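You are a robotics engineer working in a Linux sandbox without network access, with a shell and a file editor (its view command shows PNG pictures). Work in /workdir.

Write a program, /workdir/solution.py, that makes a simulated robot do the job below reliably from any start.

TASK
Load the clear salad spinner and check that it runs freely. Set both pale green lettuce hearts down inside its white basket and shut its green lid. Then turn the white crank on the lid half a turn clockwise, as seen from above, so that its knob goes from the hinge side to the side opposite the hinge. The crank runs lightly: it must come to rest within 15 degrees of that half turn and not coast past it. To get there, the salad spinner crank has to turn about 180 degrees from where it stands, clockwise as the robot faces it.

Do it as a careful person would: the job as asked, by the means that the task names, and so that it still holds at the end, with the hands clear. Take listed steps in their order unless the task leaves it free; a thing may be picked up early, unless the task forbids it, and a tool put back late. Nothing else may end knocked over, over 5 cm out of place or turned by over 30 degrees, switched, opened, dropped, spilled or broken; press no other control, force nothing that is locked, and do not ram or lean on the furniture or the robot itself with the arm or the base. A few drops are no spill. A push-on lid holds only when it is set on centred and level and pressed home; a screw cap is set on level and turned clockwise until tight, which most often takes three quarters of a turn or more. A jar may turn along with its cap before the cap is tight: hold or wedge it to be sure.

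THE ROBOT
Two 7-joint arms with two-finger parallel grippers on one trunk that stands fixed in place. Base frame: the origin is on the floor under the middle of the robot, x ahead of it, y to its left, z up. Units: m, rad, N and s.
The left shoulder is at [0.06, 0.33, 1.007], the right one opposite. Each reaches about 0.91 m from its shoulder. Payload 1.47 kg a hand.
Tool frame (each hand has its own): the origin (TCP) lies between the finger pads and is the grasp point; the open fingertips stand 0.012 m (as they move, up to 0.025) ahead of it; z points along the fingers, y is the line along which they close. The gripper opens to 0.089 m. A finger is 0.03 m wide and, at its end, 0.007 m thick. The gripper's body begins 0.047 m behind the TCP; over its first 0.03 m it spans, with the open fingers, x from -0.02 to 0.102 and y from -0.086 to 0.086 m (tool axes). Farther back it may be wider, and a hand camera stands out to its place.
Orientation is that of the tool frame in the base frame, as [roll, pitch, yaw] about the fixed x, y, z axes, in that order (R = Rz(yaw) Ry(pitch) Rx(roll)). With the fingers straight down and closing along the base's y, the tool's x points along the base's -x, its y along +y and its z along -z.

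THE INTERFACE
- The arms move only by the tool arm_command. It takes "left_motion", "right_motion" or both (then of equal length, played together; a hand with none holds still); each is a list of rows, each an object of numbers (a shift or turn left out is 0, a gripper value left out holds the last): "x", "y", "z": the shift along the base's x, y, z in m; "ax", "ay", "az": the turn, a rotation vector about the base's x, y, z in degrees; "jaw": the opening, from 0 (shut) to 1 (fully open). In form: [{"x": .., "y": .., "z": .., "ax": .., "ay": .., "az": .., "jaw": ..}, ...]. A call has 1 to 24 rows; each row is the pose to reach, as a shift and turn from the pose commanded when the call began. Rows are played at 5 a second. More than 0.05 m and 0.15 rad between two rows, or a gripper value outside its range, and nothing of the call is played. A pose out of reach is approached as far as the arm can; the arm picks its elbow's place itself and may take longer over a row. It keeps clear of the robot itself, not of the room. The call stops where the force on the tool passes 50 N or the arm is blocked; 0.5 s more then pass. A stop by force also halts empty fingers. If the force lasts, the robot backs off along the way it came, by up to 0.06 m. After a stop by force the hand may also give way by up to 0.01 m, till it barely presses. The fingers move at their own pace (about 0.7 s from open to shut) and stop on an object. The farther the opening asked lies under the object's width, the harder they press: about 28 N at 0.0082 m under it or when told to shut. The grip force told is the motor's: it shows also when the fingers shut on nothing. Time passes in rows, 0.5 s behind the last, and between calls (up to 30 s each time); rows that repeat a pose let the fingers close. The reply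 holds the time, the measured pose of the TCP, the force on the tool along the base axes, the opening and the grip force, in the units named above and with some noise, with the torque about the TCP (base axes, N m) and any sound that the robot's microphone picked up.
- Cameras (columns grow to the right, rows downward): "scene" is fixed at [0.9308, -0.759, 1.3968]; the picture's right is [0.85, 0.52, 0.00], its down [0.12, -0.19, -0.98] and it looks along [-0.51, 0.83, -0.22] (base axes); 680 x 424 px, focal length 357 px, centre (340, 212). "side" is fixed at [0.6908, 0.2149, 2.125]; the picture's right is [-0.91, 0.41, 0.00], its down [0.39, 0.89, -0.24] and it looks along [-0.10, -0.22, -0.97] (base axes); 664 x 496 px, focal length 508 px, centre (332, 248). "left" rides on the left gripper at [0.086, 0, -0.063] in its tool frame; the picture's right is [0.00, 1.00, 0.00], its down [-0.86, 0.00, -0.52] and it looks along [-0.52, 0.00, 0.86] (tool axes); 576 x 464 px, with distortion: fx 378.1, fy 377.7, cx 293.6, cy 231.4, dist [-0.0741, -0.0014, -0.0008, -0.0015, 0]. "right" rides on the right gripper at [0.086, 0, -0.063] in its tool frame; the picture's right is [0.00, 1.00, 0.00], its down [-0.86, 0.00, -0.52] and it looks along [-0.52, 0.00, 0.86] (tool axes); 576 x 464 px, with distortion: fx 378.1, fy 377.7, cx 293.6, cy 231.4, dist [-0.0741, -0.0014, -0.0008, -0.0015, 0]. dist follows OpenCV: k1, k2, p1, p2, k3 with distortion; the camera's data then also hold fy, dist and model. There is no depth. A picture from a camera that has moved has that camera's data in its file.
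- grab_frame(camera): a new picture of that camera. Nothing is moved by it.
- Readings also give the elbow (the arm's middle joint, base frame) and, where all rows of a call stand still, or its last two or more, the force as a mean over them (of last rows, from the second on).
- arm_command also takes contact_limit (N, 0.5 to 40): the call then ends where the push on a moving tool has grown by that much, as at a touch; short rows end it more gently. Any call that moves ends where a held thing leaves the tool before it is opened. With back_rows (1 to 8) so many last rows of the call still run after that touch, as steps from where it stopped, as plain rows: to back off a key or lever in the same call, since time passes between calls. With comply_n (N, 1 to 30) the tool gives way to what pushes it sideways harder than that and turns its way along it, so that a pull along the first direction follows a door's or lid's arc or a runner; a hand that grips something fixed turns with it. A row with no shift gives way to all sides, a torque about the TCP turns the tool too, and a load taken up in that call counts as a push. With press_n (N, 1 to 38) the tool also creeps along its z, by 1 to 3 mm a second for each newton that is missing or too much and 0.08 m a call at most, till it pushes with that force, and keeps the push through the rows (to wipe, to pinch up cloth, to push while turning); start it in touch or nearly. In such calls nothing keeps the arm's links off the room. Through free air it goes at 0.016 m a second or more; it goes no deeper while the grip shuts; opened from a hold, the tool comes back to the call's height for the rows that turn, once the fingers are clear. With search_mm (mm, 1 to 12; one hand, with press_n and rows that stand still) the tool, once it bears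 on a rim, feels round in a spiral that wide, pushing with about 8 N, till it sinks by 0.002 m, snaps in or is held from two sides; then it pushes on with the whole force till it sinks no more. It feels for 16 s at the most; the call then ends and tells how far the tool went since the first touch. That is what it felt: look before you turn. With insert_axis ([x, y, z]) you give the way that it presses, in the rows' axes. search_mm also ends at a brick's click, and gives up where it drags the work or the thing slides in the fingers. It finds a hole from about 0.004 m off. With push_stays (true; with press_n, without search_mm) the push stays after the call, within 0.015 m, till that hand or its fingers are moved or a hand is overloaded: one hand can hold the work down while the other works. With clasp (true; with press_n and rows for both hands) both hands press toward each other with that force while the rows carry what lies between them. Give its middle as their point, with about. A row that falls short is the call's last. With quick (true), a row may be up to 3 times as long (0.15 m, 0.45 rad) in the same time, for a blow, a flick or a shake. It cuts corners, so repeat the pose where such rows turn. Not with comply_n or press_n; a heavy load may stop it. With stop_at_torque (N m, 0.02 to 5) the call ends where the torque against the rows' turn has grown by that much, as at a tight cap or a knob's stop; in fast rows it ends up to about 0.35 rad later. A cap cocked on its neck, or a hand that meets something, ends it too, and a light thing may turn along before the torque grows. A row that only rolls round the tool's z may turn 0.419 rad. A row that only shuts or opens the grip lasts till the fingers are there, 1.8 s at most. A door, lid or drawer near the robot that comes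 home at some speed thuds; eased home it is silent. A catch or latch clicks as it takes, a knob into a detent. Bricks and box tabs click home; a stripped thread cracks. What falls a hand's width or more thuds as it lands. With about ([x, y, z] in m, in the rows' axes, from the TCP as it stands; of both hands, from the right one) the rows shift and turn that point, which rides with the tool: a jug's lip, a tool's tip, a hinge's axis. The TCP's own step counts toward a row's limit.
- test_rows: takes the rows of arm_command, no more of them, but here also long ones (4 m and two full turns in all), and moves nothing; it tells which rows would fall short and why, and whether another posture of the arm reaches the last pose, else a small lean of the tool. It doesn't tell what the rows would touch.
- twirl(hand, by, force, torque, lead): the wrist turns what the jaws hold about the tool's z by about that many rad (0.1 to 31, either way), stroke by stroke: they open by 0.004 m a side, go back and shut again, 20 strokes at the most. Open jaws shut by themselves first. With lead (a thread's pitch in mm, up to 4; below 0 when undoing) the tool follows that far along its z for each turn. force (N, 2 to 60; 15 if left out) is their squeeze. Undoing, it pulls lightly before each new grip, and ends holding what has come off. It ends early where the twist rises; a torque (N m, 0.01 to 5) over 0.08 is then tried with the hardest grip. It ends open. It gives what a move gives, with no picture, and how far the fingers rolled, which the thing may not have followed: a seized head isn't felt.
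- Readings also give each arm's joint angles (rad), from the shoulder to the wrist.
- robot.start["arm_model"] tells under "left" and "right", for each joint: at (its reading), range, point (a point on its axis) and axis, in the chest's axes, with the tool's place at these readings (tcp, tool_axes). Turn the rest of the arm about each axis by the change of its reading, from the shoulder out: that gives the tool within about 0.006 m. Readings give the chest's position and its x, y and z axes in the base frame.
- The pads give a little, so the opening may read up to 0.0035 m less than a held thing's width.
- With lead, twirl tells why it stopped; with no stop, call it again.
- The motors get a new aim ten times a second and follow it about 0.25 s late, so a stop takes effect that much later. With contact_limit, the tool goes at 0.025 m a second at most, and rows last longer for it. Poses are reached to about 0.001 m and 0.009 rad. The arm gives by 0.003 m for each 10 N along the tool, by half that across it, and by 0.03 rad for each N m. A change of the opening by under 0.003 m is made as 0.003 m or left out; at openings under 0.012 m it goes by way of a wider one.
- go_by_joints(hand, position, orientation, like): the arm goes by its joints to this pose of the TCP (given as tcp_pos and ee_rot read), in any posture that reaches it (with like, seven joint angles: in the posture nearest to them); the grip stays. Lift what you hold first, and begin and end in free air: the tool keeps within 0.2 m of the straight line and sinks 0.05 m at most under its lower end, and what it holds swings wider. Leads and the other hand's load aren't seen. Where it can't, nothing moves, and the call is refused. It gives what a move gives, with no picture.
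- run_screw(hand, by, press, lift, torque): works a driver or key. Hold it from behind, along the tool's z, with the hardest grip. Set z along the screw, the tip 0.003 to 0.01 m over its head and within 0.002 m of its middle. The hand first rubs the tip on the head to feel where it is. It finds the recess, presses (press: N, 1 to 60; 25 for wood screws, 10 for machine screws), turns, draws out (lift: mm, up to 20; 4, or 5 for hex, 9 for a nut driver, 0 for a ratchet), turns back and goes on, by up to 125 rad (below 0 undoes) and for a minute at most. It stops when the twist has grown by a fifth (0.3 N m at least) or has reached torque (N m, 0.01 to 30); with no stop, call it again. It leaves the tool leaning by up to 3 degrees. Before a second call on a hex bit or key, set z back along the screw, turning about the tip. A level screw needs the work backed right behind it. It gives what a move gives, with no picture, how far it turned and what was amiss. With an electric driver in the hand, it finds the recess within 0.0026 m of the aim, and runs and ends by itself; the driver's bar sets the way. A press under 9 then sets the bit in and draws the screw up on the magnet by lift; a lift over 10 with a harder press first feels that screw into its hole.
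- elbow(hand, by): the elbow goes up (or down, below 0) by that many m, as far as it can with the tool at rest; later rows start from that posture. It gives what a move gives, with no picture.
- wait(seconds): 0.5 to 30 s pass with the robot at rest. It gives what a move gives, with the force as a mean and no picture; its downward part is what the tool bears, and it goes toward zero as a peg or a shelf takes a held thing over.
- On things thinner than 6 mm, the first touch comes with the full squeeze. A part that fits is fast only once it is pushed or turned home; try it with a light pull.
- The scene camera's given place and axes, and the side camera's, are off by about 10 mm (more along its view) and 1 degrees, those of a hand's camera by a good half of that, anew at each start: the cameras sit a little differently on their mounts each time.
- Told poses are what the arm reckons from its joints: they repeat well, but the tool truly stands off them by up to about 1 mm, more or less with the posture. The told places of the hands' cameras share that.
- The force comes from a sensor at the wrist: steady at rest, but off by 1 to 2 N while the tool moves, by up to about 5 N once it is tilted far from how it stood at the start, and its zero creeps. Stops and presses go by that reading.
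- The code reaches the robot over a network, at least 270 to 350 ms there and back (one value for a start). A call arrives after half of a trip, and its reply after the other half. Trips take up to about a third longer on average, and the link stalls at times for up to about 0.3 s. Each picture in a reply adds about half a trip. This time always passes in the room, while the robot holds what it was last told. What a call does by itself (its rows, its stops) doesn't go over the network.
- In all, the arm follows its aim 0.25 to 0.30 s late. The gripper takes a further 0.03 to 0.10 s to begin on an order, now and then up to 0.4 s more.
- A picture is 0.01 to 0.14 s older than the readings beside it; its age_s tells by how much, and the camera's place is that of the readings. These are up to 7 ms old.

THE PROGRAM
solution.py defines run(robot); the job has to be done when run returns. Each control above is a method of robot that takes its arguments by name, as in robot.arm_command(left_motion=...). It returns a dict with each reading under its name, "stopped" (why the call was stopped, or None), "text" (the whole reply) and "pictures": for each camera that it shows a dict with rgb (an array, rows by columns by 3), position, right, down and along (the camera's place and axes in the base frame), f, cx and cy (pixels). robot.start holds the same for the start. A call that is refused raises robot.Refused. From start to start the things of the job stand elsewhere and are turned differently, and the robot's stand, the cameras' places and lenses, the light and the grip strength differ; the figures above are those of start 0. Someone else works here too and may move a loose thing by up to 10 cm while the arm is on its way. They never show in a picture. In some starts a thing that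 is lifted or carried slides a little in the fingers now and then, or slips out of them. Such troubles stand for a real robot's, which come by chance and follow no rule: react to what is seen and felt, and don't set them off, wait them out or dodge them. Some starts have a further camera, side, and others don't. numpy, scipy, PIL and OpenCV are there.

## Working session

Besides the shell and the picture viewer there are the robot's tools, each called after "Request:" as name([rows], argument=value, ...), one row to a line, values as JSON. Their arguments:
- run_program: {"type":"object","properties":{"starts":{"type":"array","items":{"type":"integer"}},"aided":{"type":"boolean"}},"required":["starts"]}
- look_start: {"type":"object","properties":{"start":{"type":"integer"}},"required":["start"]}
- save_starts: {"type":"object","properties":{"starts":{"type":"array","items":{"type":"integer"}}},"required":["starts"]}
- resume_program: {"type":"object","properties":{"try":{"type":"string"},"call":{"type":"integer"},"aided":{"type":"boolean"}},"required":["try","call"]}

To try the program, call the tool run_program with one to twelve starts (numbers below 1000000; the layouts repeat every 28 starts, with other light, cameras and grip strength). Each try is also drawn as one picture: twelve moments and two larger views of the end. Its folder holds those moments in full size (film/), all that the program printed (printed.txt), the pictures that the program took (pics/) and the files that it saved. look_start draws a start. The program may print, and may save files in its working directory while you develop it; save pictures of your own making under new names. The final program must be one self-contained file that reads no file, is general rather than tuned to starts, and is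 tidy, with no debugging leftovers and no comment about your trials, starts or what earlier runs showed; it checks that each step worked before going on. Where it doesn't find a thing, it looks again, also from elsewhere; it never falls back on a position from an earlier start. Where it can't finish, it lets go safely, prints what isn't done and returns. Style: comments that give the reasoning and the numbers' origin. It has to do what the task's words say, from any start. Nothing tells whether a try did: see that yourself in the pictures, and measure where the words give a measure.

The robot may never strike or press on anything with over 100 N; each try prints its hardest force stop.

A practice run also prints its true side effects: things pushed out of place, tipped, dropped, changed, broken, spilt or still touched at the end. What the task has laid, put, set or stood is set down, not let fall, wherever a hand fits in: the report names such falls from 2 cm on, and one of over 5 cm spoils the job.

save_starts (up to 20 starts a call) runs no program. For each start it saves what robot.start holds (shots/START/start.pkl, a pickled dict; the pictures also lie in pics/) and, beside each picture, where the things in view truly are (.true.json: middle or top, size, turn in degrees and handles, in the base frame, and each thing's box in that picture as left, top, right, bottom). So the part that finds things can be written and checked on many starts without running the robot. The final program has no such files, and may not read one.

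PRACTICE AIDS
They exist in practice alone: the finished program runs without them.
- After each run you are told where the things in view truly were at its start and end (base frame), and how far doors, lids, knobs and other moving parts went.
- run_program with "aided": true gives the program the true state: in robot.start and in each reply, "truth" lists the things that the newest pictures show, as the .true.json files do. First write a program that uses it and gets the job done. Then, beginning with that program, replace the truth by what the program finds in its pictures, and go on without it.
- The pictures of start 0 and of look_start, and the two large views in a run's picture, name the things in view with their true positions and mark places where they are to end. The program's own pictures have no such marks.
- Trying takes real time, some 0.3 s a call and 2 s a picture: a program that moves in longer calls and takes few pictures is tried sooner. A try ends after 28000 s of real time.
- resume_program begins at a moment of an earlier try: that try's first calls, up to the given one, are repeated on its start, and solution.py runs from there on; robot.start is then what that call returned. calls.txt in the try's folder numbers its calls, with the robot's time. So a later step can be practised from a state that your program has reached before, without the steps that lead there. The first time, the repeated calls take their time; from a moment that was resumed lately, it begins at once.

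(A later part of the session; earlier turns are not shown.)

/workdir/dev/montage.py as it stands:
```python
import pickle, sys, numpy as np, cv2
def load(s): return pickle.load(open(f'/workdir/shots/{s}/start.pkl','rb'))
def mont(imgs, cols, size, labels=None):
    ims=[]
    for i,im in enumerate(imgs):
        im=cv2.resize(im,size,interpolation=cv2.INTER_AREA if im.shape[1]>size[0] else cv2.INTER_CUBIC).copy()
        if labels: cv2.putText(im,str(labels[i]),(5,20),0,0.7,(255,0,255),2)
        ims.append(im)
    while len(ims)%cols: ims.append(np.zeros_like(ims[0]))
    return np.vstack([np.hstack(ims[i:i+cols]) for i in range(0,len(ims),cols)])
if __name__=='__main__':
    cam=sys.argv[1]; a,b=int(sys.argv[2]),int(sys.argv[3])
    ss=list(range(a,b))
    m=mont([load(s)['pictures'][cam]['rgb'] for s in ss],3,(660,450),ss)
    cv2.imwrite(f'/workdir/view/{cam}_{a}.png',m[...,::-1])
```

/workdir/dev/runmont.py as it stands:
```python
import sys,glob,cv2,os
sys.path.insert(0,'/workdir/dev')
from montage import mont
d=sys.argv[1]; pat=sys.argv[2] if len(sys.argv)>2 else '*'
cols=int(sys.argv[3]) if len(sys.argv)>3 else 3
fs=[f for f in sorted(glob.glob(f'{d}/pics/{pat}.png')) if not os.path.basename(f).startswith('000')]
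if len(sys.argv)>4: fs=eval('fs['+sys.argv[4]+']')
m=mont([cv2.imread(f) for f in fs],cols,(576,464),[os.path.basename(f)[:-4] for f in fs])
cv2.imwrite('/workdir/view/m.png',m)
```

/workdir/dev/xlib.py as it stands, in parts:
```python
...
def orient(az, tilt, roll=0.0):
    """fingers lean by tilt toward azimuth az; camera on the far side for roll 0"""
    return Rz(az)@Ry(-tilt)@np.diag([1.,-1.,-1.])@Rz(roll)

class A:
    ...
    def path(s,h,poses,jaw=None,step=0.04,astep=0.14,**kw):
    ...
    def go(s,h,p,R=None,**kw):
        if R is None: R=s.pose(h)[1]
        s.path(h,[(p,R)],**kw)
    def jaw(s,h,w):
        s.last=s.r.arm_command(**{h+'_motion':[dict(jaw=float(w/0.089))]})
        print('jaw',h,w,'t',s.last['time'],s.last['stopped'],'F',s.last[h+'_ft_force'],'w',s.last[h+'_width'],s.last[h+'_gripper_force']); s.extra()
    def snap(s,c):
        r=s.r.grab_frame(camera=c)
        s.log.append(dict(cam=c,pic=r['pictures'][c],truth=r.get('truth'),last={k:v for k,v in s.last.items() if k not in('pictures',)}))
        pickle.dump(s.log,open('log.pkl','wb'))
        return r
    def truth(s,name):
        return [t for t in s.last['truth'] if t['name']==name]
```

```bash
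cd /workdir
cat > solution.py <<'EOF'
import sys; sys.path.insert(0,'/workdir/dev')
from xlib import *
def run(robot):
    a=A(robot)
    def st(tag):
        r=robot.grab_frame(camera='scene')
        print('##',tag,[ (t['now'],t['pivot']) for t in r['truth'] if 'spinner lid' in t['name']])
    L=a.truth('salad spinner lid')[0]; P=np.array(L['pivot']); ax=np.array(L['axis'])
    az=np.degrees(np.arctan2(-ax[0],ax[1])); u=np.array([np.cos(np.radians(az)),np.sin(np.radians(az)),0]); Z=np.array([0,0,1.])
    h,s=('right',-1) if P[1]<0.01 else ('left',1)
    a.path(h,[((0.33,s*0.33,1.33),orient(-s*90,0))])
    a.go(h,(0.33,s*0.33,1.36),orient(0,45))
    def pose(th,r=0.274,n=0.003):
        t=np.radians(th); d=-u*np.cos(t)+Z*np.sin(t); nn=u*np.sin(t)+Z*np.cos(t)
        return P+r*d+n*nn, orient(az,50+50*th/90)
    p,R=pose(90)
    a.go(h,p-0.12*R[:,2],R); a.snap(h)
    a.go(h,p,R,jaw=0.85); a.snap(h)
    for w in (0.056,0.052,0.048,0.044): 
        a.jaw(h,w)
        if a.last[h+'_gripper_force']>6: break
    st('gripped')
    for lo,hi in ((60,90),(30,60),(9,30),(3,9),(0,3)):
        a.path(h,[pose(t) for t in np.arange(hi-3,lo-0.1,-3)]); st(lo); a.snap(h)
    a.jaw(h,0.075); st('open')
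    p,R=pose(0); a.go(h,p-0.07*R[:,2],R); a.snap(h)
    C=P-0.128*u
    R=orient(az,20); q=C-0.085*u; q[2]=1.10
    a.go(h,q+[0,0,0.03],R,jaw=0); q[2]=1.06; a.go(h,q,R,contact_limit=8); st('pressed')
    q[2]=1.2; a.go(h,q,R); st('end')
EOF
```

```text
(no output)
```

Request:
run_program(starts=[0], aided=true)

```text
start 0: the program ran to its end; ended at 44 s after 33 calls; force stops 1, the hardest at 60 N; side effects: none; picture: runs/010_start0/film.png
truly, at the start (base frame, m): lettuce heart middle [0.534, 0.386, 0.932], turned -85.0 degrees; salad spinner basket inside top [0.65, -0.05, 0.926], turned -90.0 degrees; lettuce heart middle [0.631, -0.226, 0.93], turned 162.0 degrees; salad spinner lid middle [0.782, -0.05, 1.172], turned to 90.0 degrees (shut 0.0, open 100.0); salad spinner crank middle [0.808, -0.05, 1.137], turned to -90.0 degrees (shut 0.0, open 360.0)
truly, at the end (base frame, m): lettuce heart middle [0.534, 0.386, 0.932], turned -85.0 degrees; salad spinner basket inside top [0.642, -0.05, 0.926], turned -94.0 degrees; lettuce heart middle [0.631, -0.226, 0.93], turned 162.0 degrees; salad spinner lid middle [0.638, -0.049, 1.044], turned to -0.0 degrees (shut 0.0, open 100.0); salad spinner crank middle [0.673, -0.053, 1.07], turned to -90.0 degrees (shut 0.0, open 360.0); salad spinner basket middle [0.642, -0.05, 0.958], turned to -0.9 degrees (shut 0.0, open 360.0); salad spinner middle [0.648, -0.05, 0.975], turned -95.0 degrees; coffee mill crank middle [0.93, -0.149, 1.1], turned to 0.0 degrees (shut 0.0, open 360.0); filled dumpling wrapper middle [0.825, 0.15, 0.931], turned -90.0 degrees; coffee mill drawer middle [0.911, -0.08, 0.938], slid to 0.0 (shut 0.0, open 0.075); hand coffee mill middle [0.93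, -0.08, 0.994], turned -90.0 degrees
truly, parts that move: salad spinner lid turns from 0 (shut) to 100 (open) degrees: 90 at the start, -0 to 90 on the way, -0 at the end; salad spinner crank turns from 0 (shut) to 360 (open) degrees: -90 at the start, -90 to -90 on the way, -90 at the end; salad spinner basket turns from 0 (shut) to 360 (open) degrees: -0 at the start, -0.9 to -0 on the way, -0.9 at the end; coffee mill crank turns from 0 (shut) to 360 (open) degrees: 0 at the start, 0 to 0 on the way, 0 at the end; coffee mill drawer slides from 0 (shut) to 75 (open) mm: 0 at the start, 0 to 0 on the way, 0 at the end; peninsula top drawer slides from 0 (shut) to 408 (open) mm: 0 at the start, 0 to 0 on the way, 0 at the end
r [-0.0004  0.0001 -0.0001] 0.29 None F [-0.2, -0.9, 0.4] M [0.07, 0.06, 0.11] w 0.052 0.0 q [-0.52, -0.641, 1.084, 2.386, -0.045, 0.265, 0.75]
## 9 [(-0.0, [0.776, -0.051, 1.04])]
go right 2 t 28.5 p [ 0.5057 -0.049   1.0738] err [0.0012 0.001  0.0165] 1.79 None F [-0.5, -2.2, 21.6] M [0.53, -0.16, 0.08] w 0.0536 3.6 q [-0.515, -0.611, 1.089, 2.388, -0.035, 0.278, 0.757]
## 3 [(-0.0, [0.772, -0.057, 1.044])]
go right 1 t 30.6 p [ 0.5072 -0.0455  1.0723] err [0.0032 0.0045 0.0293] 2.74 stopped in row 1 (right hand): the force on the tool passed its limit at 60 N (the readings are from after the stop); the commanded pose is now the measured one F [1.7, -1.9, 6.2] M [0.15, -0.09, 0.03] w 0.0528 0.1 q [-0.524, -0.597, 1.1, 2.375, -0.038, 0.286, 0.763]
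    >> stops so far: 1, the hardest at 60 N
    >> stopped in row 1 (right hand): the force on the tool passed its limit at 60 N (the readings are from after the stop); the commanded pose is now the measured one
## 0 [(-0.0, [0.77, -0.06, 1.04])]
jaw right 0.075 t 33.9 None F [-0.3, -0.9, 0.0] w 0.0756 0.1
    >> stops so far: 1, the hardest at 60 N
## open [(-0.0, [0.769, -0.061, 1.04])]
go right 2 t 35.7 p [ 0.4502 -0.0502  1.083 ] err [-0.0002 -0.0002 -0.005 ] 0.61 None F [-0.1, -1.1, 0.2] M [0.11, 0.04, 0.12] w 0.0756 0.0 q [-0.262, -0.709, 0.922, 2.442, 0.026, 0.457, 0.707]
    >> stops so far: 1, the hardest at 60 N
go right 4 t 37.8 p [ 0.5653 -0.0488  1.1305] err [0.0003 0.0012 0.0005] 0.09 None F [-0.9, 0.0, 0.4] M [0.03, -0.07, 0.01] w 0.0 20.4 q [-0.443, 0.265, 1.199, 1.52, -0.496, 1.276, 0.799]
    >> stops so far: 1, the hardest at 60 N
go right 2 t 41.1 p [ 0.5654 -0.0514  1.0809] err [ 0.0004 -0.0014  0.0209] 0.29 stopped in row 2 (right hand): the force on the tool changed by as much as was asked; the commanded pose now lies on the row's line, as far along as the tool got F [-0.1, -0.8, 0.6] M [0.09, -0.01, 0.04] w 0.0 20.7 q [-0.478, 0.234, 1.178, 1.679, -0.48, 1.129, 0.819]
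    >> stops so far: 1, the hardest at 60 N
    >> stopped in row 2 (right hand): the force on the tool changed by as much as was asked; the commanded pose now lies on the row's line, as far along as the tool got
## pressed [(-0.0, [0.769, -0.061, 1.04])]
go right 3 t 43.2 p [ 0.5647 -0.0491  1.1997] err [-0.0003  0.0009 -0.0003] 0.25 None F [-0.4, -0.6, 0.4] M [0.08, -0.03, 0.03] w 0.0 20.7 q [-0.246, 0.326, 1.107, 1.227, -0.541, 1.51, 0.77]
    >> stops so far: 1, the hardest at 60 N
## end [(-0.0, [0.769, -0.061, 1.04])]
```

```bash
cd /workdir && cut -c1-230 runs/010_start0/printed.txt | head -24; python dev/runmont.py runs/010_start0 '*right' 3
```

```text
go right 12 t 3.1 p [ 0.3299 -0.3298  1.3297] err [-0.0001  0.0002 -0.0003] 0.2 None F [0.1, -0.2, -0.4] M [0.03, 0.0, 0.0] w 0.0888 0.1 q [0.616, -0.3, -0.372, 1.166, -0.143, 2.253, -1.4]
go right 13 t 6.5 p [ 0.3291 -0.3306  1.3603] err [-0.0009 -0.0006  0.0003] 0.28 None F [-0.7, -1.2, 0.9] M [0.12, 0.03, 0.12] w 0.0888 0.0 q [0.058, -0.922, -0.012, 1.904, -0.045, 1.37, 0.038]
go right 12 t 9.9 p [ 0.6636 -0.0496  1.2927] err [ 0.0008  0.0004 -0.0005] 0.52 None F [-0.6, -0.9, 0.3] M [-0.01, 0.1, 0.13] w 0.0888 0.0 q [-1.442, -1.009, 1.363, 1.916, 0.005, -0.328, 0.984]
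go right 3 t 11.8 p [ 0.7804 -0.0499  1.3141] err [-0.0006  0.0001  0.0001] 0.3 None F [-1.0, -0.2, 0.1] M [0.01, 0.06, 0.03] w 0.076 0.0 q [-1.95, -0.991, 1.627, 1.363, 0.0, -0.206, 1.018]
jaw right 0.056 t 13.5 None F [-0.9, -0.9, 0.3] w 0.056 0.5
jaw right 0.052 t 15.0 None F [-0.1, -1.1, 0.4] w 0.0556 15.6
## gripped [(90.0, [0.778, -0.05, 1.04])]
go right 10 t 18.3 p [ 0.6424 -0.0498  1.2808] err [-0.0012  0.0002  0.002 ] 0.39 None F [-3.7, -1.7, 6.3] M [-0.1, 0.01, 0.08] w 0.0556 15.0 q [-1.199, -0.691, 1.346, 1.918, -0.138, -0.028, 0.812]
## 60 [(57.6, [0.778, -0.051, 1.04])]
go right 10 t 22.5 p [ 0.5445 -0.0504  1.1772] err [ 0.0023 -0.0004 -0.0024] 0.43 stopped in row 10 (right hand): the held thing left the tool; the commanded pose is now the measured one F [-0.6, -1.3, 0.1] M [0.08, 0.02, 0.16] w 
    >> heard: click
    >> stopped in row 10 (right hand): the held thing left the tool; the commanded pose is now the measured one
## 30 [(-0.0, [0.776, -0.051, 1.04])]
go right 7 t 25.8 p [ 0.5074 -0.0499  1.0857] err [-0.0004  0.0001 -0.0001] 0.29 None F [-0.2, -0.9, 0.4] M [0.07, 0.06, 0.11] w 0.052 0.0 q [-0.52, -0.641, 1.084, 2.386, -0.045, 0.265, 0.75]
## 9 [(-0.0, [0.776, -0.051, 1.04])]
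go right 2 t 28.5 p [ 0.5057 -0.049   1.0738] err [0.0012 0.001  0.0165] 1.79 None F [-0.5, -2.2, 21.6] M [0.53, -0.16, 0.08] w 0.0536 3.6 q [-0.515, -0.611, 1.089, 2.388, -0.035, 0.278, 0.757]
## 3 [(-0.0, [0.772, -0.057, 1.044])]
go right 1 t 30.6 p [ 0.5072 -0.0455  1.0723] err [0.0032 0.0045 0.0293] 2.74 stopped in row 1 (right hand): the force on the tool passed its limit at 60 N (the readings are from after the stop); the commanded pose is now the meas
    >> stops so far: 1, the hardest at 60 N
    >> stopped in row 1 (right hand): the force on the tool passed its limit at 60 N (the readings are from after the stop); the commanded pose is now the measured one
## 0 [(-0.0, [0.77, -0.06, 1.04])]
jaw right 0.075 t 33.9 None F [-0.3, -0.9, 0.0] w 0.0756 0.1
    >> stops so far: 1, the hardest at 60 N
## open [(-0.0, [0.769, -0.061, 1.04])]
```

View /workdir/view/m.png

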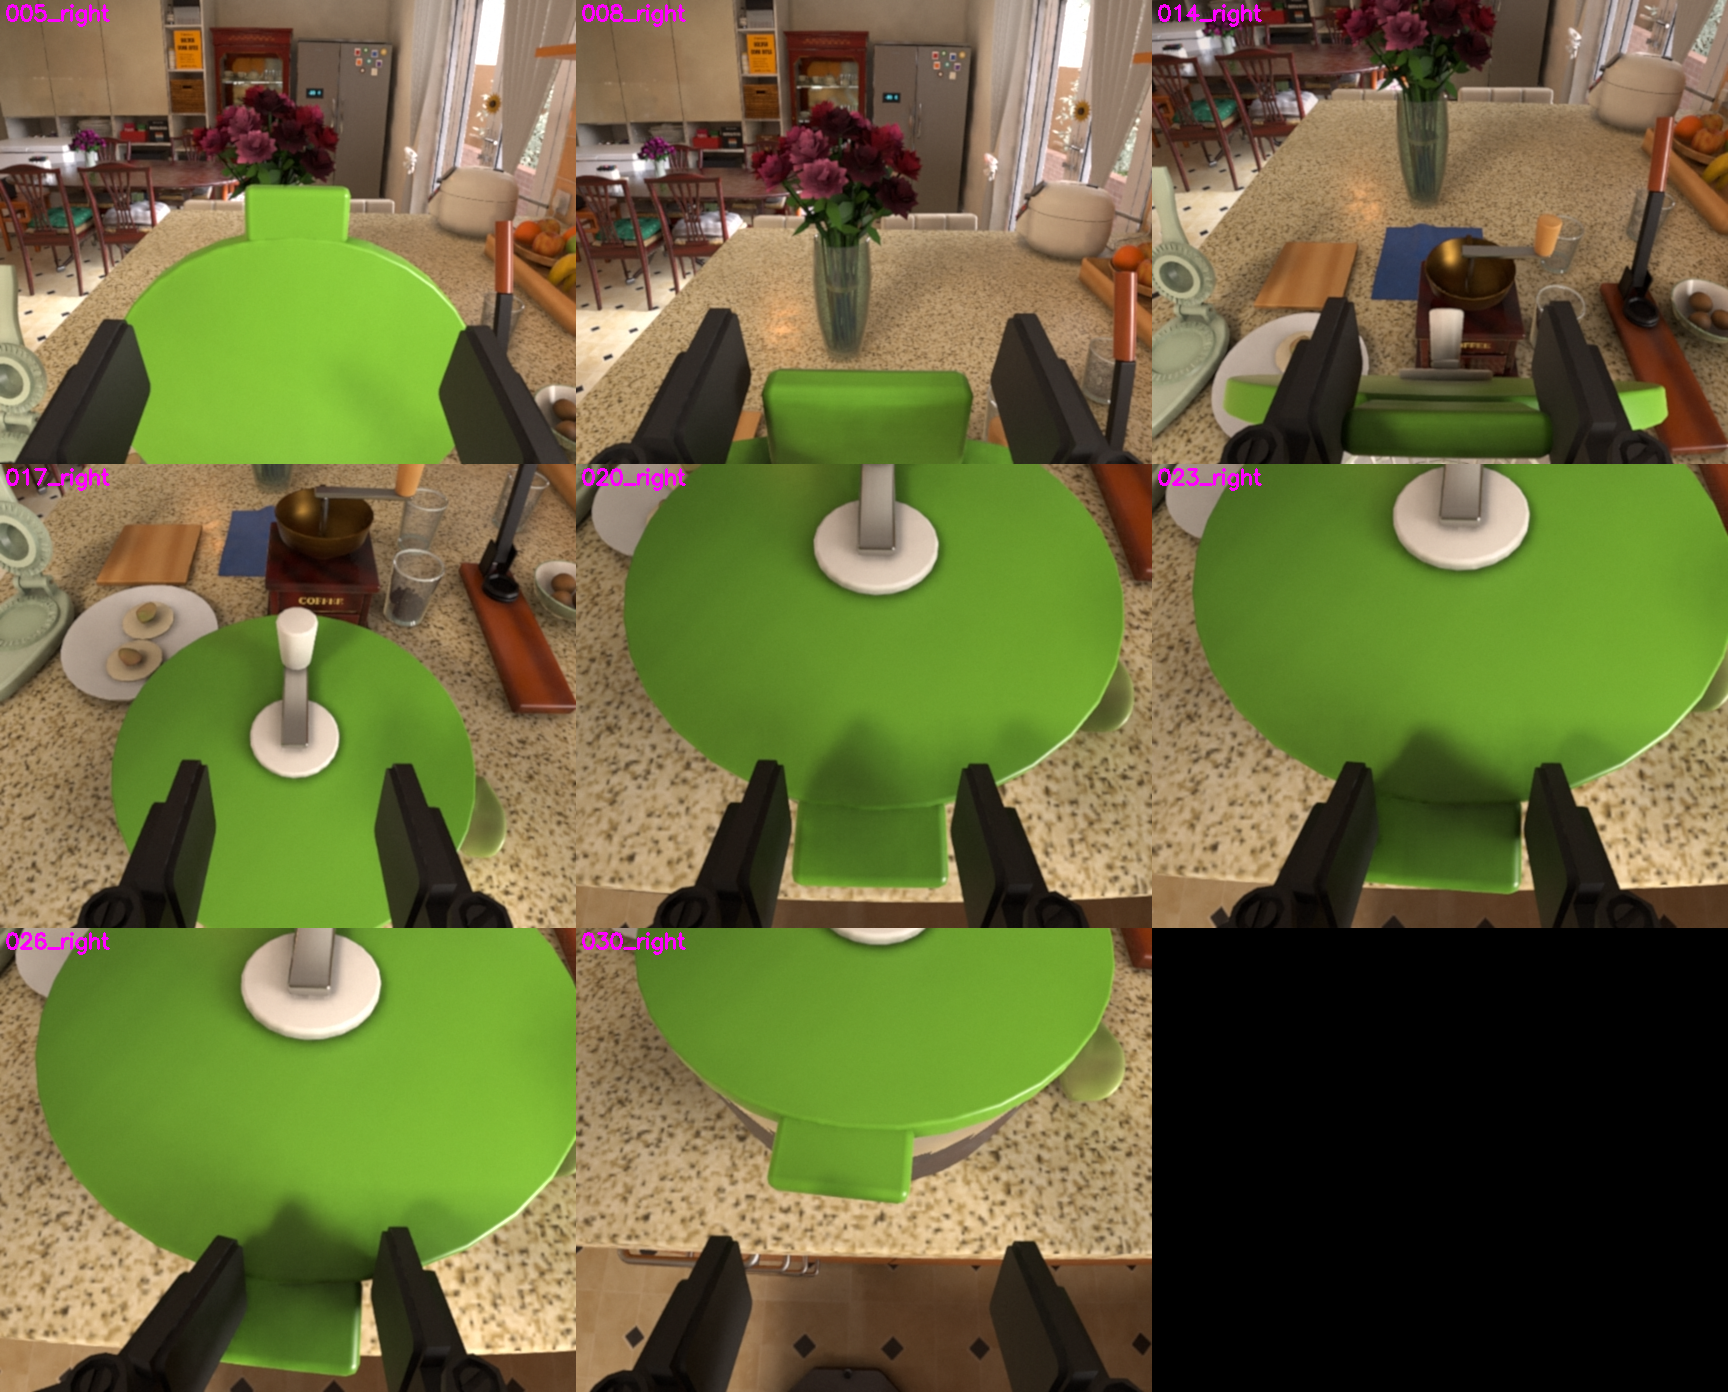

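```bash
mkdir -p /workdir/dev/parts && cd /workdir
cat > dev/parts/10_camera.py <<'EOF'
# ---------------------------------------------------------------- pictures

class Room:
    """What all pictures share: the counter's height and colour, and each hand camera's mount error."""

    def __init__(self):
        self.counter = COUNTER_GUESS
        self.mount = {hand: np.zeros(6) for hand in HANDS}  # shift (m) and turn (rad), camera axes
        self.matches = []  # (view, view, rays in the first, rays in the second)
        self.views = []

    def add(self, view):
        """Match the counter's speckle with earlier pictures and refit the mounts and the height."""
        for other in self.views[-MATCH_BACK:]:
            spots, shifts = match_speckle(view.plan(), other.plan())
            if len(spots) >= 6:
                self.matches.append((view, other, view.from_plan(spots), other.from_plan(spots + shifts)))
        self.views.append(view)
        if not self.matches:
            return

        def misfit(x):
            self.mount = {'left': x[:6], 'right': x[6:12]}
            self.counter = COUNTER_GUESS + x[12]
            gaps = np.concatenate([(a.meet(ra, self.counter) - b.meet(rb, self.counter))[:, :2].ravel()
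                                   for a, b, ra, rb in self.matches]) / 0.001
            # Cauchy weighting drops matches on things that lie above the counter.  The priors are
            # the stated mount errors (6 mm, 0.6 degrees); 3 is for the patches' shared pose error.
            return np.r_[np.sign(gaps) * np.sqrt(np.log1p(gaps ** 2)),
                         3 * x / np.r_[([0.006] * 3 + [0.01] * 3) * 2, 0.02]]

        x = np.r_[self.mount['left'], self.mount['right'], self.counter - COUNTER_GUESS]
        misfit(least_squares(misfit, x, x_scale=0.005, max_nfev=25).x)


class View:
    """One picture of a hand camera; all geometry uses the room's current mount correction."""

    def __init__(self, room, hand, picture, opening):
        self.room, self.hand, self.opening = room, hand, opening
        self.rgb = np.ascontiguousarray(picture['rgb'], np.uint8)
        self.told_place = np.array(picture['position'], float)
        self.told_axes = np.array([picture['right'], picture['down'], picture['along']], float).T
        self.lens = np.array([[picture['f'], 0, picture['cx']],
                              [0, picture.get('fy', picture['f']), picture['cy']], [0, 0, 1]], float)
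        self.dist = np.array(picture.get('dist', np.zeros(5)), float)
        self.clear = self.beside_fingers()
        self.flat = None

    def pose(self):
        mount = self.room.mount[self.hand]
        return self.told_place + self.told_axes @ mount[:3], self.told_axes @ cv2.Rodrigues(mount[3:])[0]

    def local(self, points):
        place, axes = self.pose()
        return (np.asarray(points, float) - place) @ axes

    def through_lens(self, local):
        """Pixels of points in camera axes; those behind the camera land far outside the picture."""
        ahead = np.maximum(local[..., 2], 1e-3)
        x, y = local[..., 0] / ahead, local[..., 1] / ahead
        k1, k2, p1, p2, k3 = self.dist
        r2 = np.minimum(x * x + y * y, 2.0)  # the lens model folds back beyond the field of view
        scale = 1 + r2 * (k1 + r2 * (k2 + r2 * k3))
        edge = np.clip(x, -2, 2), np.clip(y, -2, 2)
        u = x * scale + 2 * p1 * edge[0] * edge[1] + p2 * (r2 + 2 * edge[0] ** 2)
        v = y * scale + 2 * p2 * edge[0] * edge[1] + p1 * (r2 + 2 * edge[1] ** 2)
        return np.stack([u * self.lens[0, 0] + self.lens[0, 2], v * self.lens[1, 1] + self.lens[1, 2]], -1)

    def pixels(self, points):
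        return self.through_lens(self.local(points))

    def rays(self, pixels):
        """Rays of pixels, in camera axes."""
        flat = cv2.undistortPoints(np.asarray(pixels, float).reshape(-1, 1, 2), self.lens, self.dist)
        return np.c_[flat.reshape(-1, 2), np.ones(len(flat))]

    def meet(self, rays, height):
        """Where rays meet the level plane at this height."""
        place, axes = self.pose()
        ways = rays @ axes.T
        return place + ways * ((height - place[2]) / np.minimum(ways[:, 2:], -1e-3))

    def sample(self, image, points, outside=0):
        """Values of a picture-sized array at the pixels of these points."""
        u, v = np.rint(self.pixels(points)).astype(int).T
        inside = (u >= 0) & (u < image.shape[1]) & (v >= 0) & (v < image.shape[0])
        values = np.full((len(u),) + image.shape[2:], outside, image.dtype)
        values[inside] = image[v[inside], u[inside]]
        return values

    def beside_fingers(self):
        """Mask of the pixels that the hand's own fingers don't cover."""
        clear = np.ones(self.rgb.shape[:2], np.uint8)
        for side in (-1, 1):
            corners = np.array([(x, side * (self.opening / 2 + y), z) for x in (-0.015, 0.015) for y, z in (
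                (0, tip_length(self.opening)), (0.008, tip_length(self.opening)), (0, -0.04), (0.035, -0.04))])
            outline = self.through_lens((corners - CAMERA_PLACE) @ CAMERA_AXES)
            cv2.fillConvexPoly(clear, cv2.convexHull(outline.astype(np.int32)), 0)
        # 25 px cover the mount error at the fingers' distance.
        dark = cv2.cvtColor(self.rgb, cv2.COLOR_RGB2HSV)[..., 1] < 110
        near = cv2.erode(clear, np.ones((51, 51), np.uint8)) == 0
        dark &= self.rgb.max(2) < 150
        fingers = cv2.morphologyEx((near & dark).astype(np.uint8), cv2.MORPH_OPEN, np.ones((7, 7), np.uint8))
        return cv2.dilate(fingers, np.ones((11, 11), np.uint8)) == 0

    def plan(self):
        """The counter's speckle seen from straight above, with a mask of where this picture shows it."""
        if self.flat is None:
            xs, ys = (np.arange(low, high, PLAN_STEP) for low, high in PLAN_AREA)
            points = np.stack(np.broadcast_arrays(xs[None, :], ys[:, None], self.room.counter), -1)
            local = self.local(points)
            where = self.through_lens(local).astype(np.float32)
            grey = cv2.GaussianBlur(np.log(self.rgb[..., 1:].mean(2, dtype=np.float32) + 10), (0, 0), 0.7)
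            flat = cv2.remap(grey, where, None, cv2.INTER_LINEAR)
            seen = cv2.remap(self.clear.astype(np.uint8), where, None, cv2.INTER_NEAREST) > 0
            # Beyond 0.8 m a pixel is larger than a speck.
            seen &= np.linalg.norm(local, axis=2) < 0.8
            flat = cv2.GaussianBlur(flat, (0, 0), 0.7) - cv2.GaussianBlur(flat, (0, 0), 3)
            self.flat = np.clip(flat, -0.15, 0.15), seen
            self.flat_pose = self.pose(), self.room.counter
        return self.flat

    def from_plan(self, spots):
        """Rays (camera axes) of spots given in the pixels of this picture's plan."""
        (place, axes), height = self.flat_pose
        points = np.c_[spots * PLAN_STEP + [PLAN_AREA[0][0], PLAN_AREA[1][0]], np.full(len(spots), height)]
        return (points - place) @ axes


def match_speckle(first, second, half=12, reach=14):
    """Patch centres in the first plan and their shifts in the second (pixels of PLAN_STEP)."""
    (a, seen_a), (b, seen_b) = first, second
    size = 2 * (half + reach) + 1
    both = cv2.erode((seen_a & seen_b).astype(np.uint8), np.ones((2 * half + 9,) * 2, np.uint8))
    rows, cols = np.nonzero(both[size:-size:2 * half, size:-size:2 * half])
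    spots, shifts = [], []
    for v, u in zip(size + 2 * half * rows, size + 2 * half * cols):
        patch = a[v - half:v + half + 1, u - half:u + half + 1]
        if np.median(np.abs(patch)) < 0.012:  # plain surfaces and lone edges match anywhere
            continue
        area = b[v - half - reach:v + half + reach + 1, u - half - reach:u + half + reach + 1]
        score = cv2.matchTemplate(area, patch, cv2.TM_CCOEFF_NORMED)
        _, best, _, (i, j) = cv2.minMaxLoc(score)
        if best < 0.65 or min(i, j) == 0 or max(i, j) == 2 * reach:
            continue
        peak = [0.5 * (lo - hi) / (lo + hi - 2 * best - 1e-9)
                for lo, hi in ((score[j, i - 1], score[j, i + 1]), (score[j - 1, i], score[j + 1, i]))]
        score[max(j - 3, 0):j + 4, max(i - 3, 0):i + 4] = 0
        if score.max() < best - 0.2:
            spots.append((u, v))
            shifts.append((i - reach + peak[0], j - reach + peak[1]))
    # No more than 40 a pair, so that one pair's pose error can't outweigh the rest.
    keep = np.unique(np.linspace(0, len(spots) - 1, min(len(spots), 40)).astype(int))
    return np.array(spots, float).reshape(-1, 2)[keep], np.array(shifts, float).reshape(-1, 2)[keep]


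EOF
cat > dev/parts/00_head.py <<'EOF'
"""Load the salad spinner with both lettuce hearts, shut its lid and give the crank half a turn."""
import itertools
from collections import namedtuple

import cv2
import numpy as np
from scipy.optimize import least_squares
from scipy.spatial import cKDTree
from scipy.spatial.transform import Rotation

HANDS = ('left', 'right')
UP = np.array([0.0, 0.0, 1.0])

# The hand camera's place and axes (right, down, along) in the tool frame, from the robot's description.
CAMERA_PLACE = np.array([0.086, 0.0, -0.063])
CAMERA_AXES = np.array([[0, 1, 0], [-0.855, 0, -0.519], [-0.519, 0, 0.855]]).T

COUNTER_GUESS = 0.91  # a kitchen counter's usual height; refitted from the pictures
PLAN_AREA = ((-0.1, 1.15), (-1.0, 1.0))  # x and y that the arms can reach, with a border
PLAN_STEP = 0.0016  # about one pixel of a hand camera at 0.6 m
MATCH_BACK = 8  # how many earlier pictures a new one is matched with


def tip_length(opening):
    """How far the fingertips stand ahead of the TCP: the fingers swing on links, 12 mm when open."""
    return float(np.interp(opening, [0, 0.05, 0.068, 0.089], [0.025, 0.022, 0.019, 0.012]))


EOF
cat > dev/build.py <<'EOF'
import glob
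s=''.join(open(f).read() for f in sorted(glob.glob('/workdir/dev/parts/*.py')))
open('/workdir/dev/sol.py','w').write(s.rstrip()+'\n')
EOF
cat > dev/t_cal.py <<'EOF'
import sys,pickle,time; sys.path.insert(0,'/workdir/dev')
import numpy as np, cv2, sol
np.set_printoptions(precision=1,suppress=True,linewidth=200)
def views(files,room=None,add=True,verbose=False,sel=None):
    room=room or sol.Room(); out=[]
    for f in files:
        log=pickle.load(open(f,'rb'))
        for i,e in enumerate(log):
            if e['cam'] not in sol.HANDS: continue
            if sel is not None and i not in sel: continue
            v=sol.View(room,e['cam'],e['pic'],e['last'].get(e['cam']+'_width',0.089)); v.truth=e['truth']; v.last=e['last']; out.append(v)
            if add:
                t=time.time(); room.add(v)
                if verbose: print(i,e['cam'],len(room.matches),sum(len(m[2]) for m in room.matches),room.mount['left']*1000,room.mount['right']*1000,round(room.counter,4),round(time.time()-t,2))
    return room,out
if __name__=='__main__':
    for s in sys.argv[1:]:
        print(s)
        room,vs=views([f'/workdir/runs/008_start{s}/log.pkl'],verbose=True)
        g=np.concatenate([np.linalg.norm((a.meet(ra,room.counter)-b.meet(rb,room.counter)),axis=1) for a,b,ra,rb in room.matches])
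        print('res mm',np.percentile(g*1000,[25,50,75,90,99]))
EOF
python dev/build.py && python dev/t_cal.py 25 8 3
```

```text
25
0 left 0 0 [0. 0. 0. 0. 0. 0.] [0. 0. 0. 0. 0. 0.] 0.91 0.0
1 right 0 0 [0. 0. 0. 0. 0. 0.] [0. 0. 0. 0. 0. 0.] 0.91 0.24
2 left 2 23 [ 1.3  5.   2.4 -9.2 -1.3 -0.3] [-1.2  2.1 -2.5 -3.7  0.1  3.2] 0.9068 0.11
3 left 4 103 [-0.3  6.4  9.4 -8.6 -1.3 -0.9] [-0.   2.4 -3.6 -4.   2.9  3.7] 0.9052 0.11
4 left 7 179 [ 0.3  6.9  9.3 -8.6 -2.3 -0.5] [ 1.2  2.6 -4.1 -4.2  5.   3.7] 0.9069 0.12
5 right 11 311 [ 0.3  7.2  8.9 -9.1 -2.3 -1. ] [ 2.1  2.1 -8.7 -5.8  7.2  3.5] 0.9093 0.12
6 right 14 405 [ 0.4  7.   9.1 -9.2 -2.5 -1.1] [ 2.6  2.4 -7.8 -5.6  6.9  3.4] 0.9089 0.14
7 right 17 503 [ 0.4  7.   9.1 -9.3 -2.4 -1. ] [ 2.4  2.3 -7.8 -5.8  7.2  3.1] 0.9089 0.16
8 left 22 646 [ 0.4  6.7  9.2 -9.7 -2.4 -1.1] [ 2.4  2.3 -7.8 -5.8  7.2  3.1] 0.9089 0.15
9 left 27 797 [ 0.4  7.3  9.4 -9.  -2.2 -0.9] [ 2.4  2.4 -8.  -5.7  7.1  3. ] 0.9092 0.17
10 left 32 959 [ 0.2  7.4  9.3 -8.8 -2.  -1. ] [ 2.4  2.4 -8.  -5.6  7.   3. ] 0.9092 0.18
11 right 35 1038 [ 0.2  7.4  9.3 -8.8 -2.  -0.9] [ 2.7  1.8 -7.9 -6.6  6.6  3.1] 0.9092 0.17
12 right 39 1170 [ 0.2  7.4  9.4 -8.8 -2.  -0.9] [ 3.   1.4 -8.  -7.1  6.2  2.9] 0.9091 0.2
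13 right 44 1318 [ 0.2  7.4  9.5 -8.7 -2.  -1. ] [ 3.2  0.7 -8.  -8.1  6.1  3.3] 0.9089 0.24
res mm [ 0.3  0.4  0.7  1.2 19.9]
8
0 left 0 0 [0. 0. 0. 0. 0. 0.] [0. 0. 0. 0. 0. 0.] 0.91 0.0
1 right 0 0 [0. 0. 0. 0. 0. 0.] [0. 0. 0. 0. 0. 0.] 0.91 0.16
2 left 2 63 [ 3.4 -4.7  1.   3.5  3.3  1.8] [ 0.7  3.7 -0.6 -3.1  2.8  3.7] 0.906 0.08
3 left 4 143 [ 3.1 -4.7 -0.5  3.6  3.9  0.7] [ 0.9  3.9 -1.5 -3.8  3.5  3.2] 0.9077 0.1
4 left 7 252 [ 3.2 -4.2 -1.4  3.4  4.1  1.5] [ 2.6  4.  -2.2 -3.8  5.2  4. ] 0.9101 0.1
5 right 12 366 [ 2.8 -4.5 -1.   3.4  4.9  2.2] [ 0.9  4.6 -3.6  1.2  6.1  8.4] 0.9087 0.15
6 right 15 476 [ 2.7 -4.9 -0.7  2.7  5.1  2.4] [ 1.2  4.9 -2.8  1.5  5.9  8.2] 0.9084 0.2
7 right 19 581 [ 2.6 -4.9 -0.7  2.6  5.2  2.4] [ 1.3  5.1 -2.9  1.8  5.8  8.2] 0.9085 0.15
8 left 23 735 [ 2.  -5.5 -0.4  1.6  6.2  2.2] [ 1.3  5.  -3.   1.8  5.8  8.1] 0.9085 0.17
9 left 28 903 [ 1.8 -4.7 -0.5  2.7  6.6  2.3] [ 1.3  5.1 -3.2  1.9  5.7  8.2] 0.9089 0.19
10 left 33 1085 [ 2.  -4.7 -0.4  2.7  6.4  2.4] [ 1.3  5.1 -3.3  1.9  5.6  8.1] 0.909 0.19
11 right 36 1180 [ 2.  -4.7 -0.4  2.7  6.4  2.4] [ 1.3  5.5 -3.2  2.4  5.6  8.1] 0.909 0.19
12 right 40 1313 [ 2.  -4.7 -0.4  2.7  6.4  2.4] [ 1.3  5.4 -3.1  2.3  5.6  8. ] 0.9089 0.19
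13 right 45 1513 [ 2.  -4.7 -0.3  2.7  6.4  2.5] [ 0.9  5.6 -3.1  2.7  6.1  7.6] 0.9089 0.23
res mm [ 0.3  0.4  0.6  0.9 12.6]
3
0 left 0 0 [0. 0. 0. 0. 0. 0.] [0. 0. 0. 0. 0. 0.] 0.91 0.0
1 right 0 0 [0. 0. 0. 0. 0. 0.] [0. 0. 0. 0. 0. 0.] 0.91 0.15
2 left 0 0 [0. 0. 0. 0. 0. 0.] [0. 0. 0. 0. 0. 0.] 0.91 0.07
3 left 2 61 [ 2.8 -1.   4.8  4.5  9.4 -7.4] [0. 0. 0. 0. 0. 0.] 0.9245 0.09
4 left 5 116 [  1.8  -3.7   7.8   7.2  10.3 -11.2] [0. 0. 0. 0. 0. 0.] 0.9098 0.1
5 right 9 225 [  1.9  -3.9   7.8   6.4  10.  -11.5] [ 1.5  0.6 -2.4 -3.1 -0.4 20.9] 0.9102 0.12
6 right 12 297 [  1.5  -3.3   7.6   7.2  11.3 -10.4] [ 1.2  2.8 -4.6 -0.7 -0.8 23.4] 0.9112 0.2
7 right 12 297 [  1.5  -3.3   7.6   7.2  11.3 -10.4] [ 1.2  2.8 -4.6 -0.7 -0.8 23.4] 0.9112 0.1
8 left 15 356 [  1.4  -3.6   7.7   6.8  11.5 -10.3] [ 1.3  2.8 -4.5 -0.8 -0.8 23.6] 0.911 0.11
9 left 18 443 [  1.3  -4.2   8.1   6.   11.8 -10.1] [ 1.8  2.9 -4.1 -1.4 -0.8 24.6] 0.91 0.15
10 left 21 563 [ 1.  -4.2  8.2  6.2 12.2 -9.9] [ 2.   2.7 -4.1 -1.8 -0.7 25. ] 0.9097 0.15
11 left 25 676 [ 1.2 -4.4  8.1  5.7 11.8 -9.9] [ 2.1  2.8 -3.9 -1.5 -1.3 24.4] 0.9099 0.16
12 left 29 788 [  1.3  -4.5   8.1   5.7  11.5 -10. ] [ 2.7  2.7 -3.7 -1.5 -2.  24.2] 0.9097 0.2
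13 left 33 928 [ 1.4 -4.6  8.   5.7 11.5 -9.8] [ 2.7  2.7 -3.7 -1.6 -2.  24.3] 0.9097 0.18
res mm [0.2 0.4 0.7 1.1 8.5]
```

```bash
cd /workdir && cat > dev/parts/50_arm.py <<'EOF'
# ---------------------------------------------------------------- the arms

class Trouble(Exception):
    """A step did not go as planned; the text says how."""


def heading_of(vector):
    return float(np.degrees(np.arctan2(vector[1], vector[0])))


def toward(heading):
    return np.array([np.cos(np.radians(heading)), np.sin(np.radians(heading)), 0.0])


def wrap(degrees):
    return (degrees + 180) % 360 - 180


def make_pose(place, heading, pitch=0.0, side=0.0):
    """A pose is (x, y, z, lean x, lean y, heading), so that poses can be blended linearly.

    The heading (degrees, not wrapped) is the side on which the camera sits when the fingers point
    down.  The lean (degrees) then swings the fingers: by pitch toward the heading, by side to its left.
    """
    lean = pitch * toward(heading) + side * toward(heading + 90)
    return np.r_[place, lean[:2], heading]


def axes_of(poses):
    """Tool axes (columns) of one pose or of an array of poses."""
    poses = np.asarray(poses, float)
    rows = poses.reshape(-1, 6)
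    zero = np.zeros(len(rows))
    turn = (Rotation.from_rotvec(np.c_[rows[:, 4], -rows[:, 3], zero], degrees=True)
            * Rotation.from_rotvec(np.c_[zero, zero, rows[:, 5]], degrees=True))
    return (turn.as_matrix() * [1, -1, -1]).reshape(poses.shape[:-1] + (3, 3))


def shifted(pose, by):
    return pose + np.r_[by, 0, 0, 0]


def backed(pose, by):
    """The pose drawn back along the fingers."""
    return shifted(pose, -by * axes_of(pose)[:, 2])


def in_steps(poses, step=0.04, turn=7.5):
    """Poses along a chain, without its first, no farther apart than a row may be (0.05 m, 8.6 degrees)."""
    steps = []
    for a, b in zip(poses, poses[1:]):
        count = max(np.linalg.norm((b - a)[:3]) / step, (np.linalg.norm((b - a)[3:5]) + abs((b - a)[5])) / turn, 1)
        steps += list(np.linspace(a, b, int(np.ceil(count)) + 1)[1:])
    return np.array(steps)


class Arm:
    """One arm: its last readings, its reach, and moves that report how they ended."""

    def __init__(self, robot, room, hand):
        self.robot, self.room, self.hand = robot, room, hand
        self.side = 1 if hand == 'left' else -1
        self.shoulder = np.array(robot.start['chest position']) + [0.06, 0.33 * self.side, 0]
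        self.home = make_pose(self.shoulder + [0.27, 0, 0.353], 0, 45)
        self.reply = robot.start
        self.heard = ''
        self.pose = self.measured(self.heading_by_joints())

    def reading(self, name):
        return self.reply[f'{self.hand}_{name}']

    def outward(self, place):
        """Heading from the shoulder to a place."""
        return heading_of(np.asarray(place)[:3] - self.shoulder)

    def heading_by_joints(self):
        """The last joint reads zero with the camera on the far side, which tells the heading's winding."""
        return self.outward(self.reading('tcp_pos')) + self.side * np.degrees(self.reading('joint angles')[6])

    def measured(self, near):
        axes = Rotation.from_euler('xyz', self.reading('ee_rot')).as_matrix()
        fingers = axes[:, 2]
        lean = np.degrees(np.arccos(np.clip(-fingers[2], -1, 1))) * toward(heading_of(fingers))
        upright = Rotation.from_rotvec([-lean[1], lean[0], 0], degrees=True).apply(axes[:, 0])
        return np.r_[self.reading('tcp_pos'), lean[:2], near + wrap(heading_of(upright) - near)]

    def spare(self, poses):
        """Reach to spare (m) at these poses; -1 where the last joint would come near its end (175 degrees).

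        From the arm's model: the wrist lies 0.247 m behind the TCP and 0.076 m off the tool's axis,
        and can be 0.649 m from the shoulder at most.
        """
        poses = np.atleast_2d(poses)
        fingers = axes_of(poses)[:, :, 2]
        span = poses[:, :3] - 0.247 * fingers - self.shoulder
        along = (span * fingers).sum(1)
        across = np.linalg.norm(span - along[:, None] * fingers, axis=1) - 0.076
        wound = np.abs(poses[:, 5] - np.degrees(np.arctan2(span[:, 1], span[:, 0])))
        return np.where(wound < 150, 0.649 - np.hypot(along, across), -1.0)

    def rows(self, poses, opening=None):
        """Rows of arm_command for these poses, as seen from the present one."""
        turns = Rotation.from_matrix(axes_of(poses) @ axes_of(self.pose).T).as_rotvec(degrees=True)
        rows = [dict(zip(('x', 'y', 'z', 'ax', 'ay', 'az'), map(float, np.r_[pose[:3] - self.pose[:3], turn])))
                for pose, turn in zip(poses, turns)]
        if opening is not None:
            rows[0]['jaw'] = float(np.clip(opening / FULL_OPENING, 0, 1))
        return rows

    def command(self, rows, near, **options):
        self.reply = self.robot.arm_command(**{f'{self.hand}_motion': rows}, **options)
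        self.heard += ' '.join(line for line in self.reply['text'].splitlines() if line.startswith('heard'))
        self.pose = self.measured(near)

    def can_follow(self, poses):
        """Ask the robot whether the arm reaches all along this chain from where it is."""
        steps = in_steps([self.pose] + list(poses))
        picks = np.unique(np.linspace(0, len(steps) - 1, min(len(steps), 24)).round().astype(int))
        reply = self.robot.test_rows(**{f'{self.hand}_motion': self.rows(steps[picks])})
        return f'{self.hand} hand would fall short' not in reply

    def follow(self, poses, opening=None, step=0.04, turn=7.5, **options):
        """Move through the poses; returns why the robot stopped, or None if it didn't."""
        steps = in_steps([self.pose] + list(poses), step, turn)
        # 20 rows turn by 150 degrees at most, so that a rotation vector still tells the way round.
        for chunk in np.array_split(steps, -(-len(steps) // 20)):
            self.command(self.rows(chunk, opening), chunk[len(chunk) // 2, 5], **options)
            opening = None
            if self.reply['stopped']:
                return self.reply['stopped']
            miss = np.abs(self.pose - chunk[-1])
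            if miss[:3].max() > 0.012 or miss[3:].max() > 5:
                raise Trouble(f'the {self.hand} arm fell short of a pose')
        return None

    def go(self, poses, opening=None, **options):
        """Move through the poses where nothing should be in the way."""
        stopped = self.follow(poses, opening, **options)
        if stopped:
            raise Trouble(f'the {self.hand} arm {stopped}')

    def jaw(self, opening):
        """Set the opening (m); returns the grip force."""
        self.command([{'jaw': float(np.clip(opening / FULL_OPENING, 0, 1))}], self.pose[5])
        return self.reading('gripper_force')

    def look(self, learn=True):
        """A new picture of this hand's camera; with learn, it also refines the cameras' mounts."""
        picture = self.robot.grab_frame(camera=self.hand)['pictures'][self.hand]
        view = View(self.room, self.hand, picture, self.reading('width'))
        if learn:
            self.room.add(view)
        return view


EOF
sed -i 's/^UP = .*/&\nFULL_OPENING = 0.089/' dev/parts/00_head.py
cat > dev/wrap.py <<'EOF'
"""dev only: logs every call of the robot to files in the run's folder"""
import pickle, time, numpy as np
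class Spy:
    def __init__(s,robot):
        s._r=robot; s.start=robot.start; s.Refused=robot.Refused; s.pics=[]; s.last=dict(robot.start); s.f=open('log.txt','w'); s.n=0
        s.truth=robot.start.get('truth')
        for h in ('left','right'):
            if h in robot.start.get('pictures',{}): s.pics.append(dict(cam=h,pic=robot.start['pictures'][h],truth=s.truth,last={k:v for k,v in robot.start.items() if k not in('pictures','truth')},n=0))
    def note(s,*a):
        print('   #',*a,file=s.f,flush=True)
    def save(s): pickle.dump(s.pics,open('log.pkl','wb'))
    def __getattr__(s,name):
        fn=getattr(s._r,name)
        def call(**kw):
            s.n+=1
            try: r=fn(**kw)
            except Exception as e:
                print(s.n,name,'REFUSED',e,file=s.f,flush=True); raise
            if 'truth' in r: s.truth=r['truth']
            if name=='grab_frame':
                c=kw['camera']; s.pics.append(dict(cam=c,pic=r['pictures'][c],truth=r.get('truth'),last={k:v for k,v in s.last.items() if k not in('pictures','truth')},n=s.n))
                print(s.n,'look',c,'#',len(s.pics)-1,file=s.f,flush=True)
            elif name=='test_rows': print(s.n,'test',r['text'][:300].replace('\n',' | '),file=s.f,flush=True)
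            else:
                s.last.update(r)
                h='left' if 'left_motion' in kw or kw.get('hand')=='left' else 'right'
                opt={k:v for k,v in kw.items() if not k.endswith('_motion') and k not in('position','orientation','like')}
                rows=kw.get(h+'_motion',[])
                ex=[l for l in r['text'].split('\n') if not l.startswith(('time','left_','right_','chest','left joints','right joints','stops so far'))]
                print(s.n,name[:3],h[0].upper(),len(rows),opt or '','t',r['time'],'p',r[h+'_tcp_pos'],'F',r[h+'_ft_force'],'w',r[h+'_width'],r[h+'_gripper_force'],'q',np.round(r[h+'_joint angles'],1).tolist(),*[e[:110] for e in ex],file=s.f,flush=True)
            return r
        return call
EOF
python dev/build.py
cat > solution.py <<'EOF'
import sys; sys.path.insert(0,'/workdir/dev')
from sol import *
import wrap as W
def run(robot):
    r=W.Spy(robot); room=Room()
    arms=[Arm(r,room,h) for h in HANDS]
    for a in arms:
        s=a.side
        a.go([make_pose(a.shoulder+[0.27,0,0.33],np.clip(a.pose[5],-90,90)),a.home])
        for d,hd,pt in (([0.24,0.09*s,0.353],45*s,50),([0.39,0.03*s,0.353],-5*s,50),([0.36,-0.11*s,0.353],-40*s,65)):
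            a.go([make_pose(a.shoulder+d,hd,pt)]); a.look(False)
        a.go([a.home])
    tr=robot.start['truth']
    for t in tr:
        if t['name']!='lettuce heart': continue
        c=np.array(t['centre'])
        a=min(arms,key=lambda a:np.linalg.norm(c-a.shoulder))
        for daz,tilt,dist in ((-25,50,0.36),(25,45,0.30)):
            p=make_pose(c,a.outward(c)+daz,tilt); R=axes_of(p)
            p[:3]-=R@(dist*CAMERA_AXES[:,2]+CAMERA_PLACE)
            a.go([p]); a.look(False)
        a.go([a.home])
    r.save()
EOF
```

```text
(no output)
```

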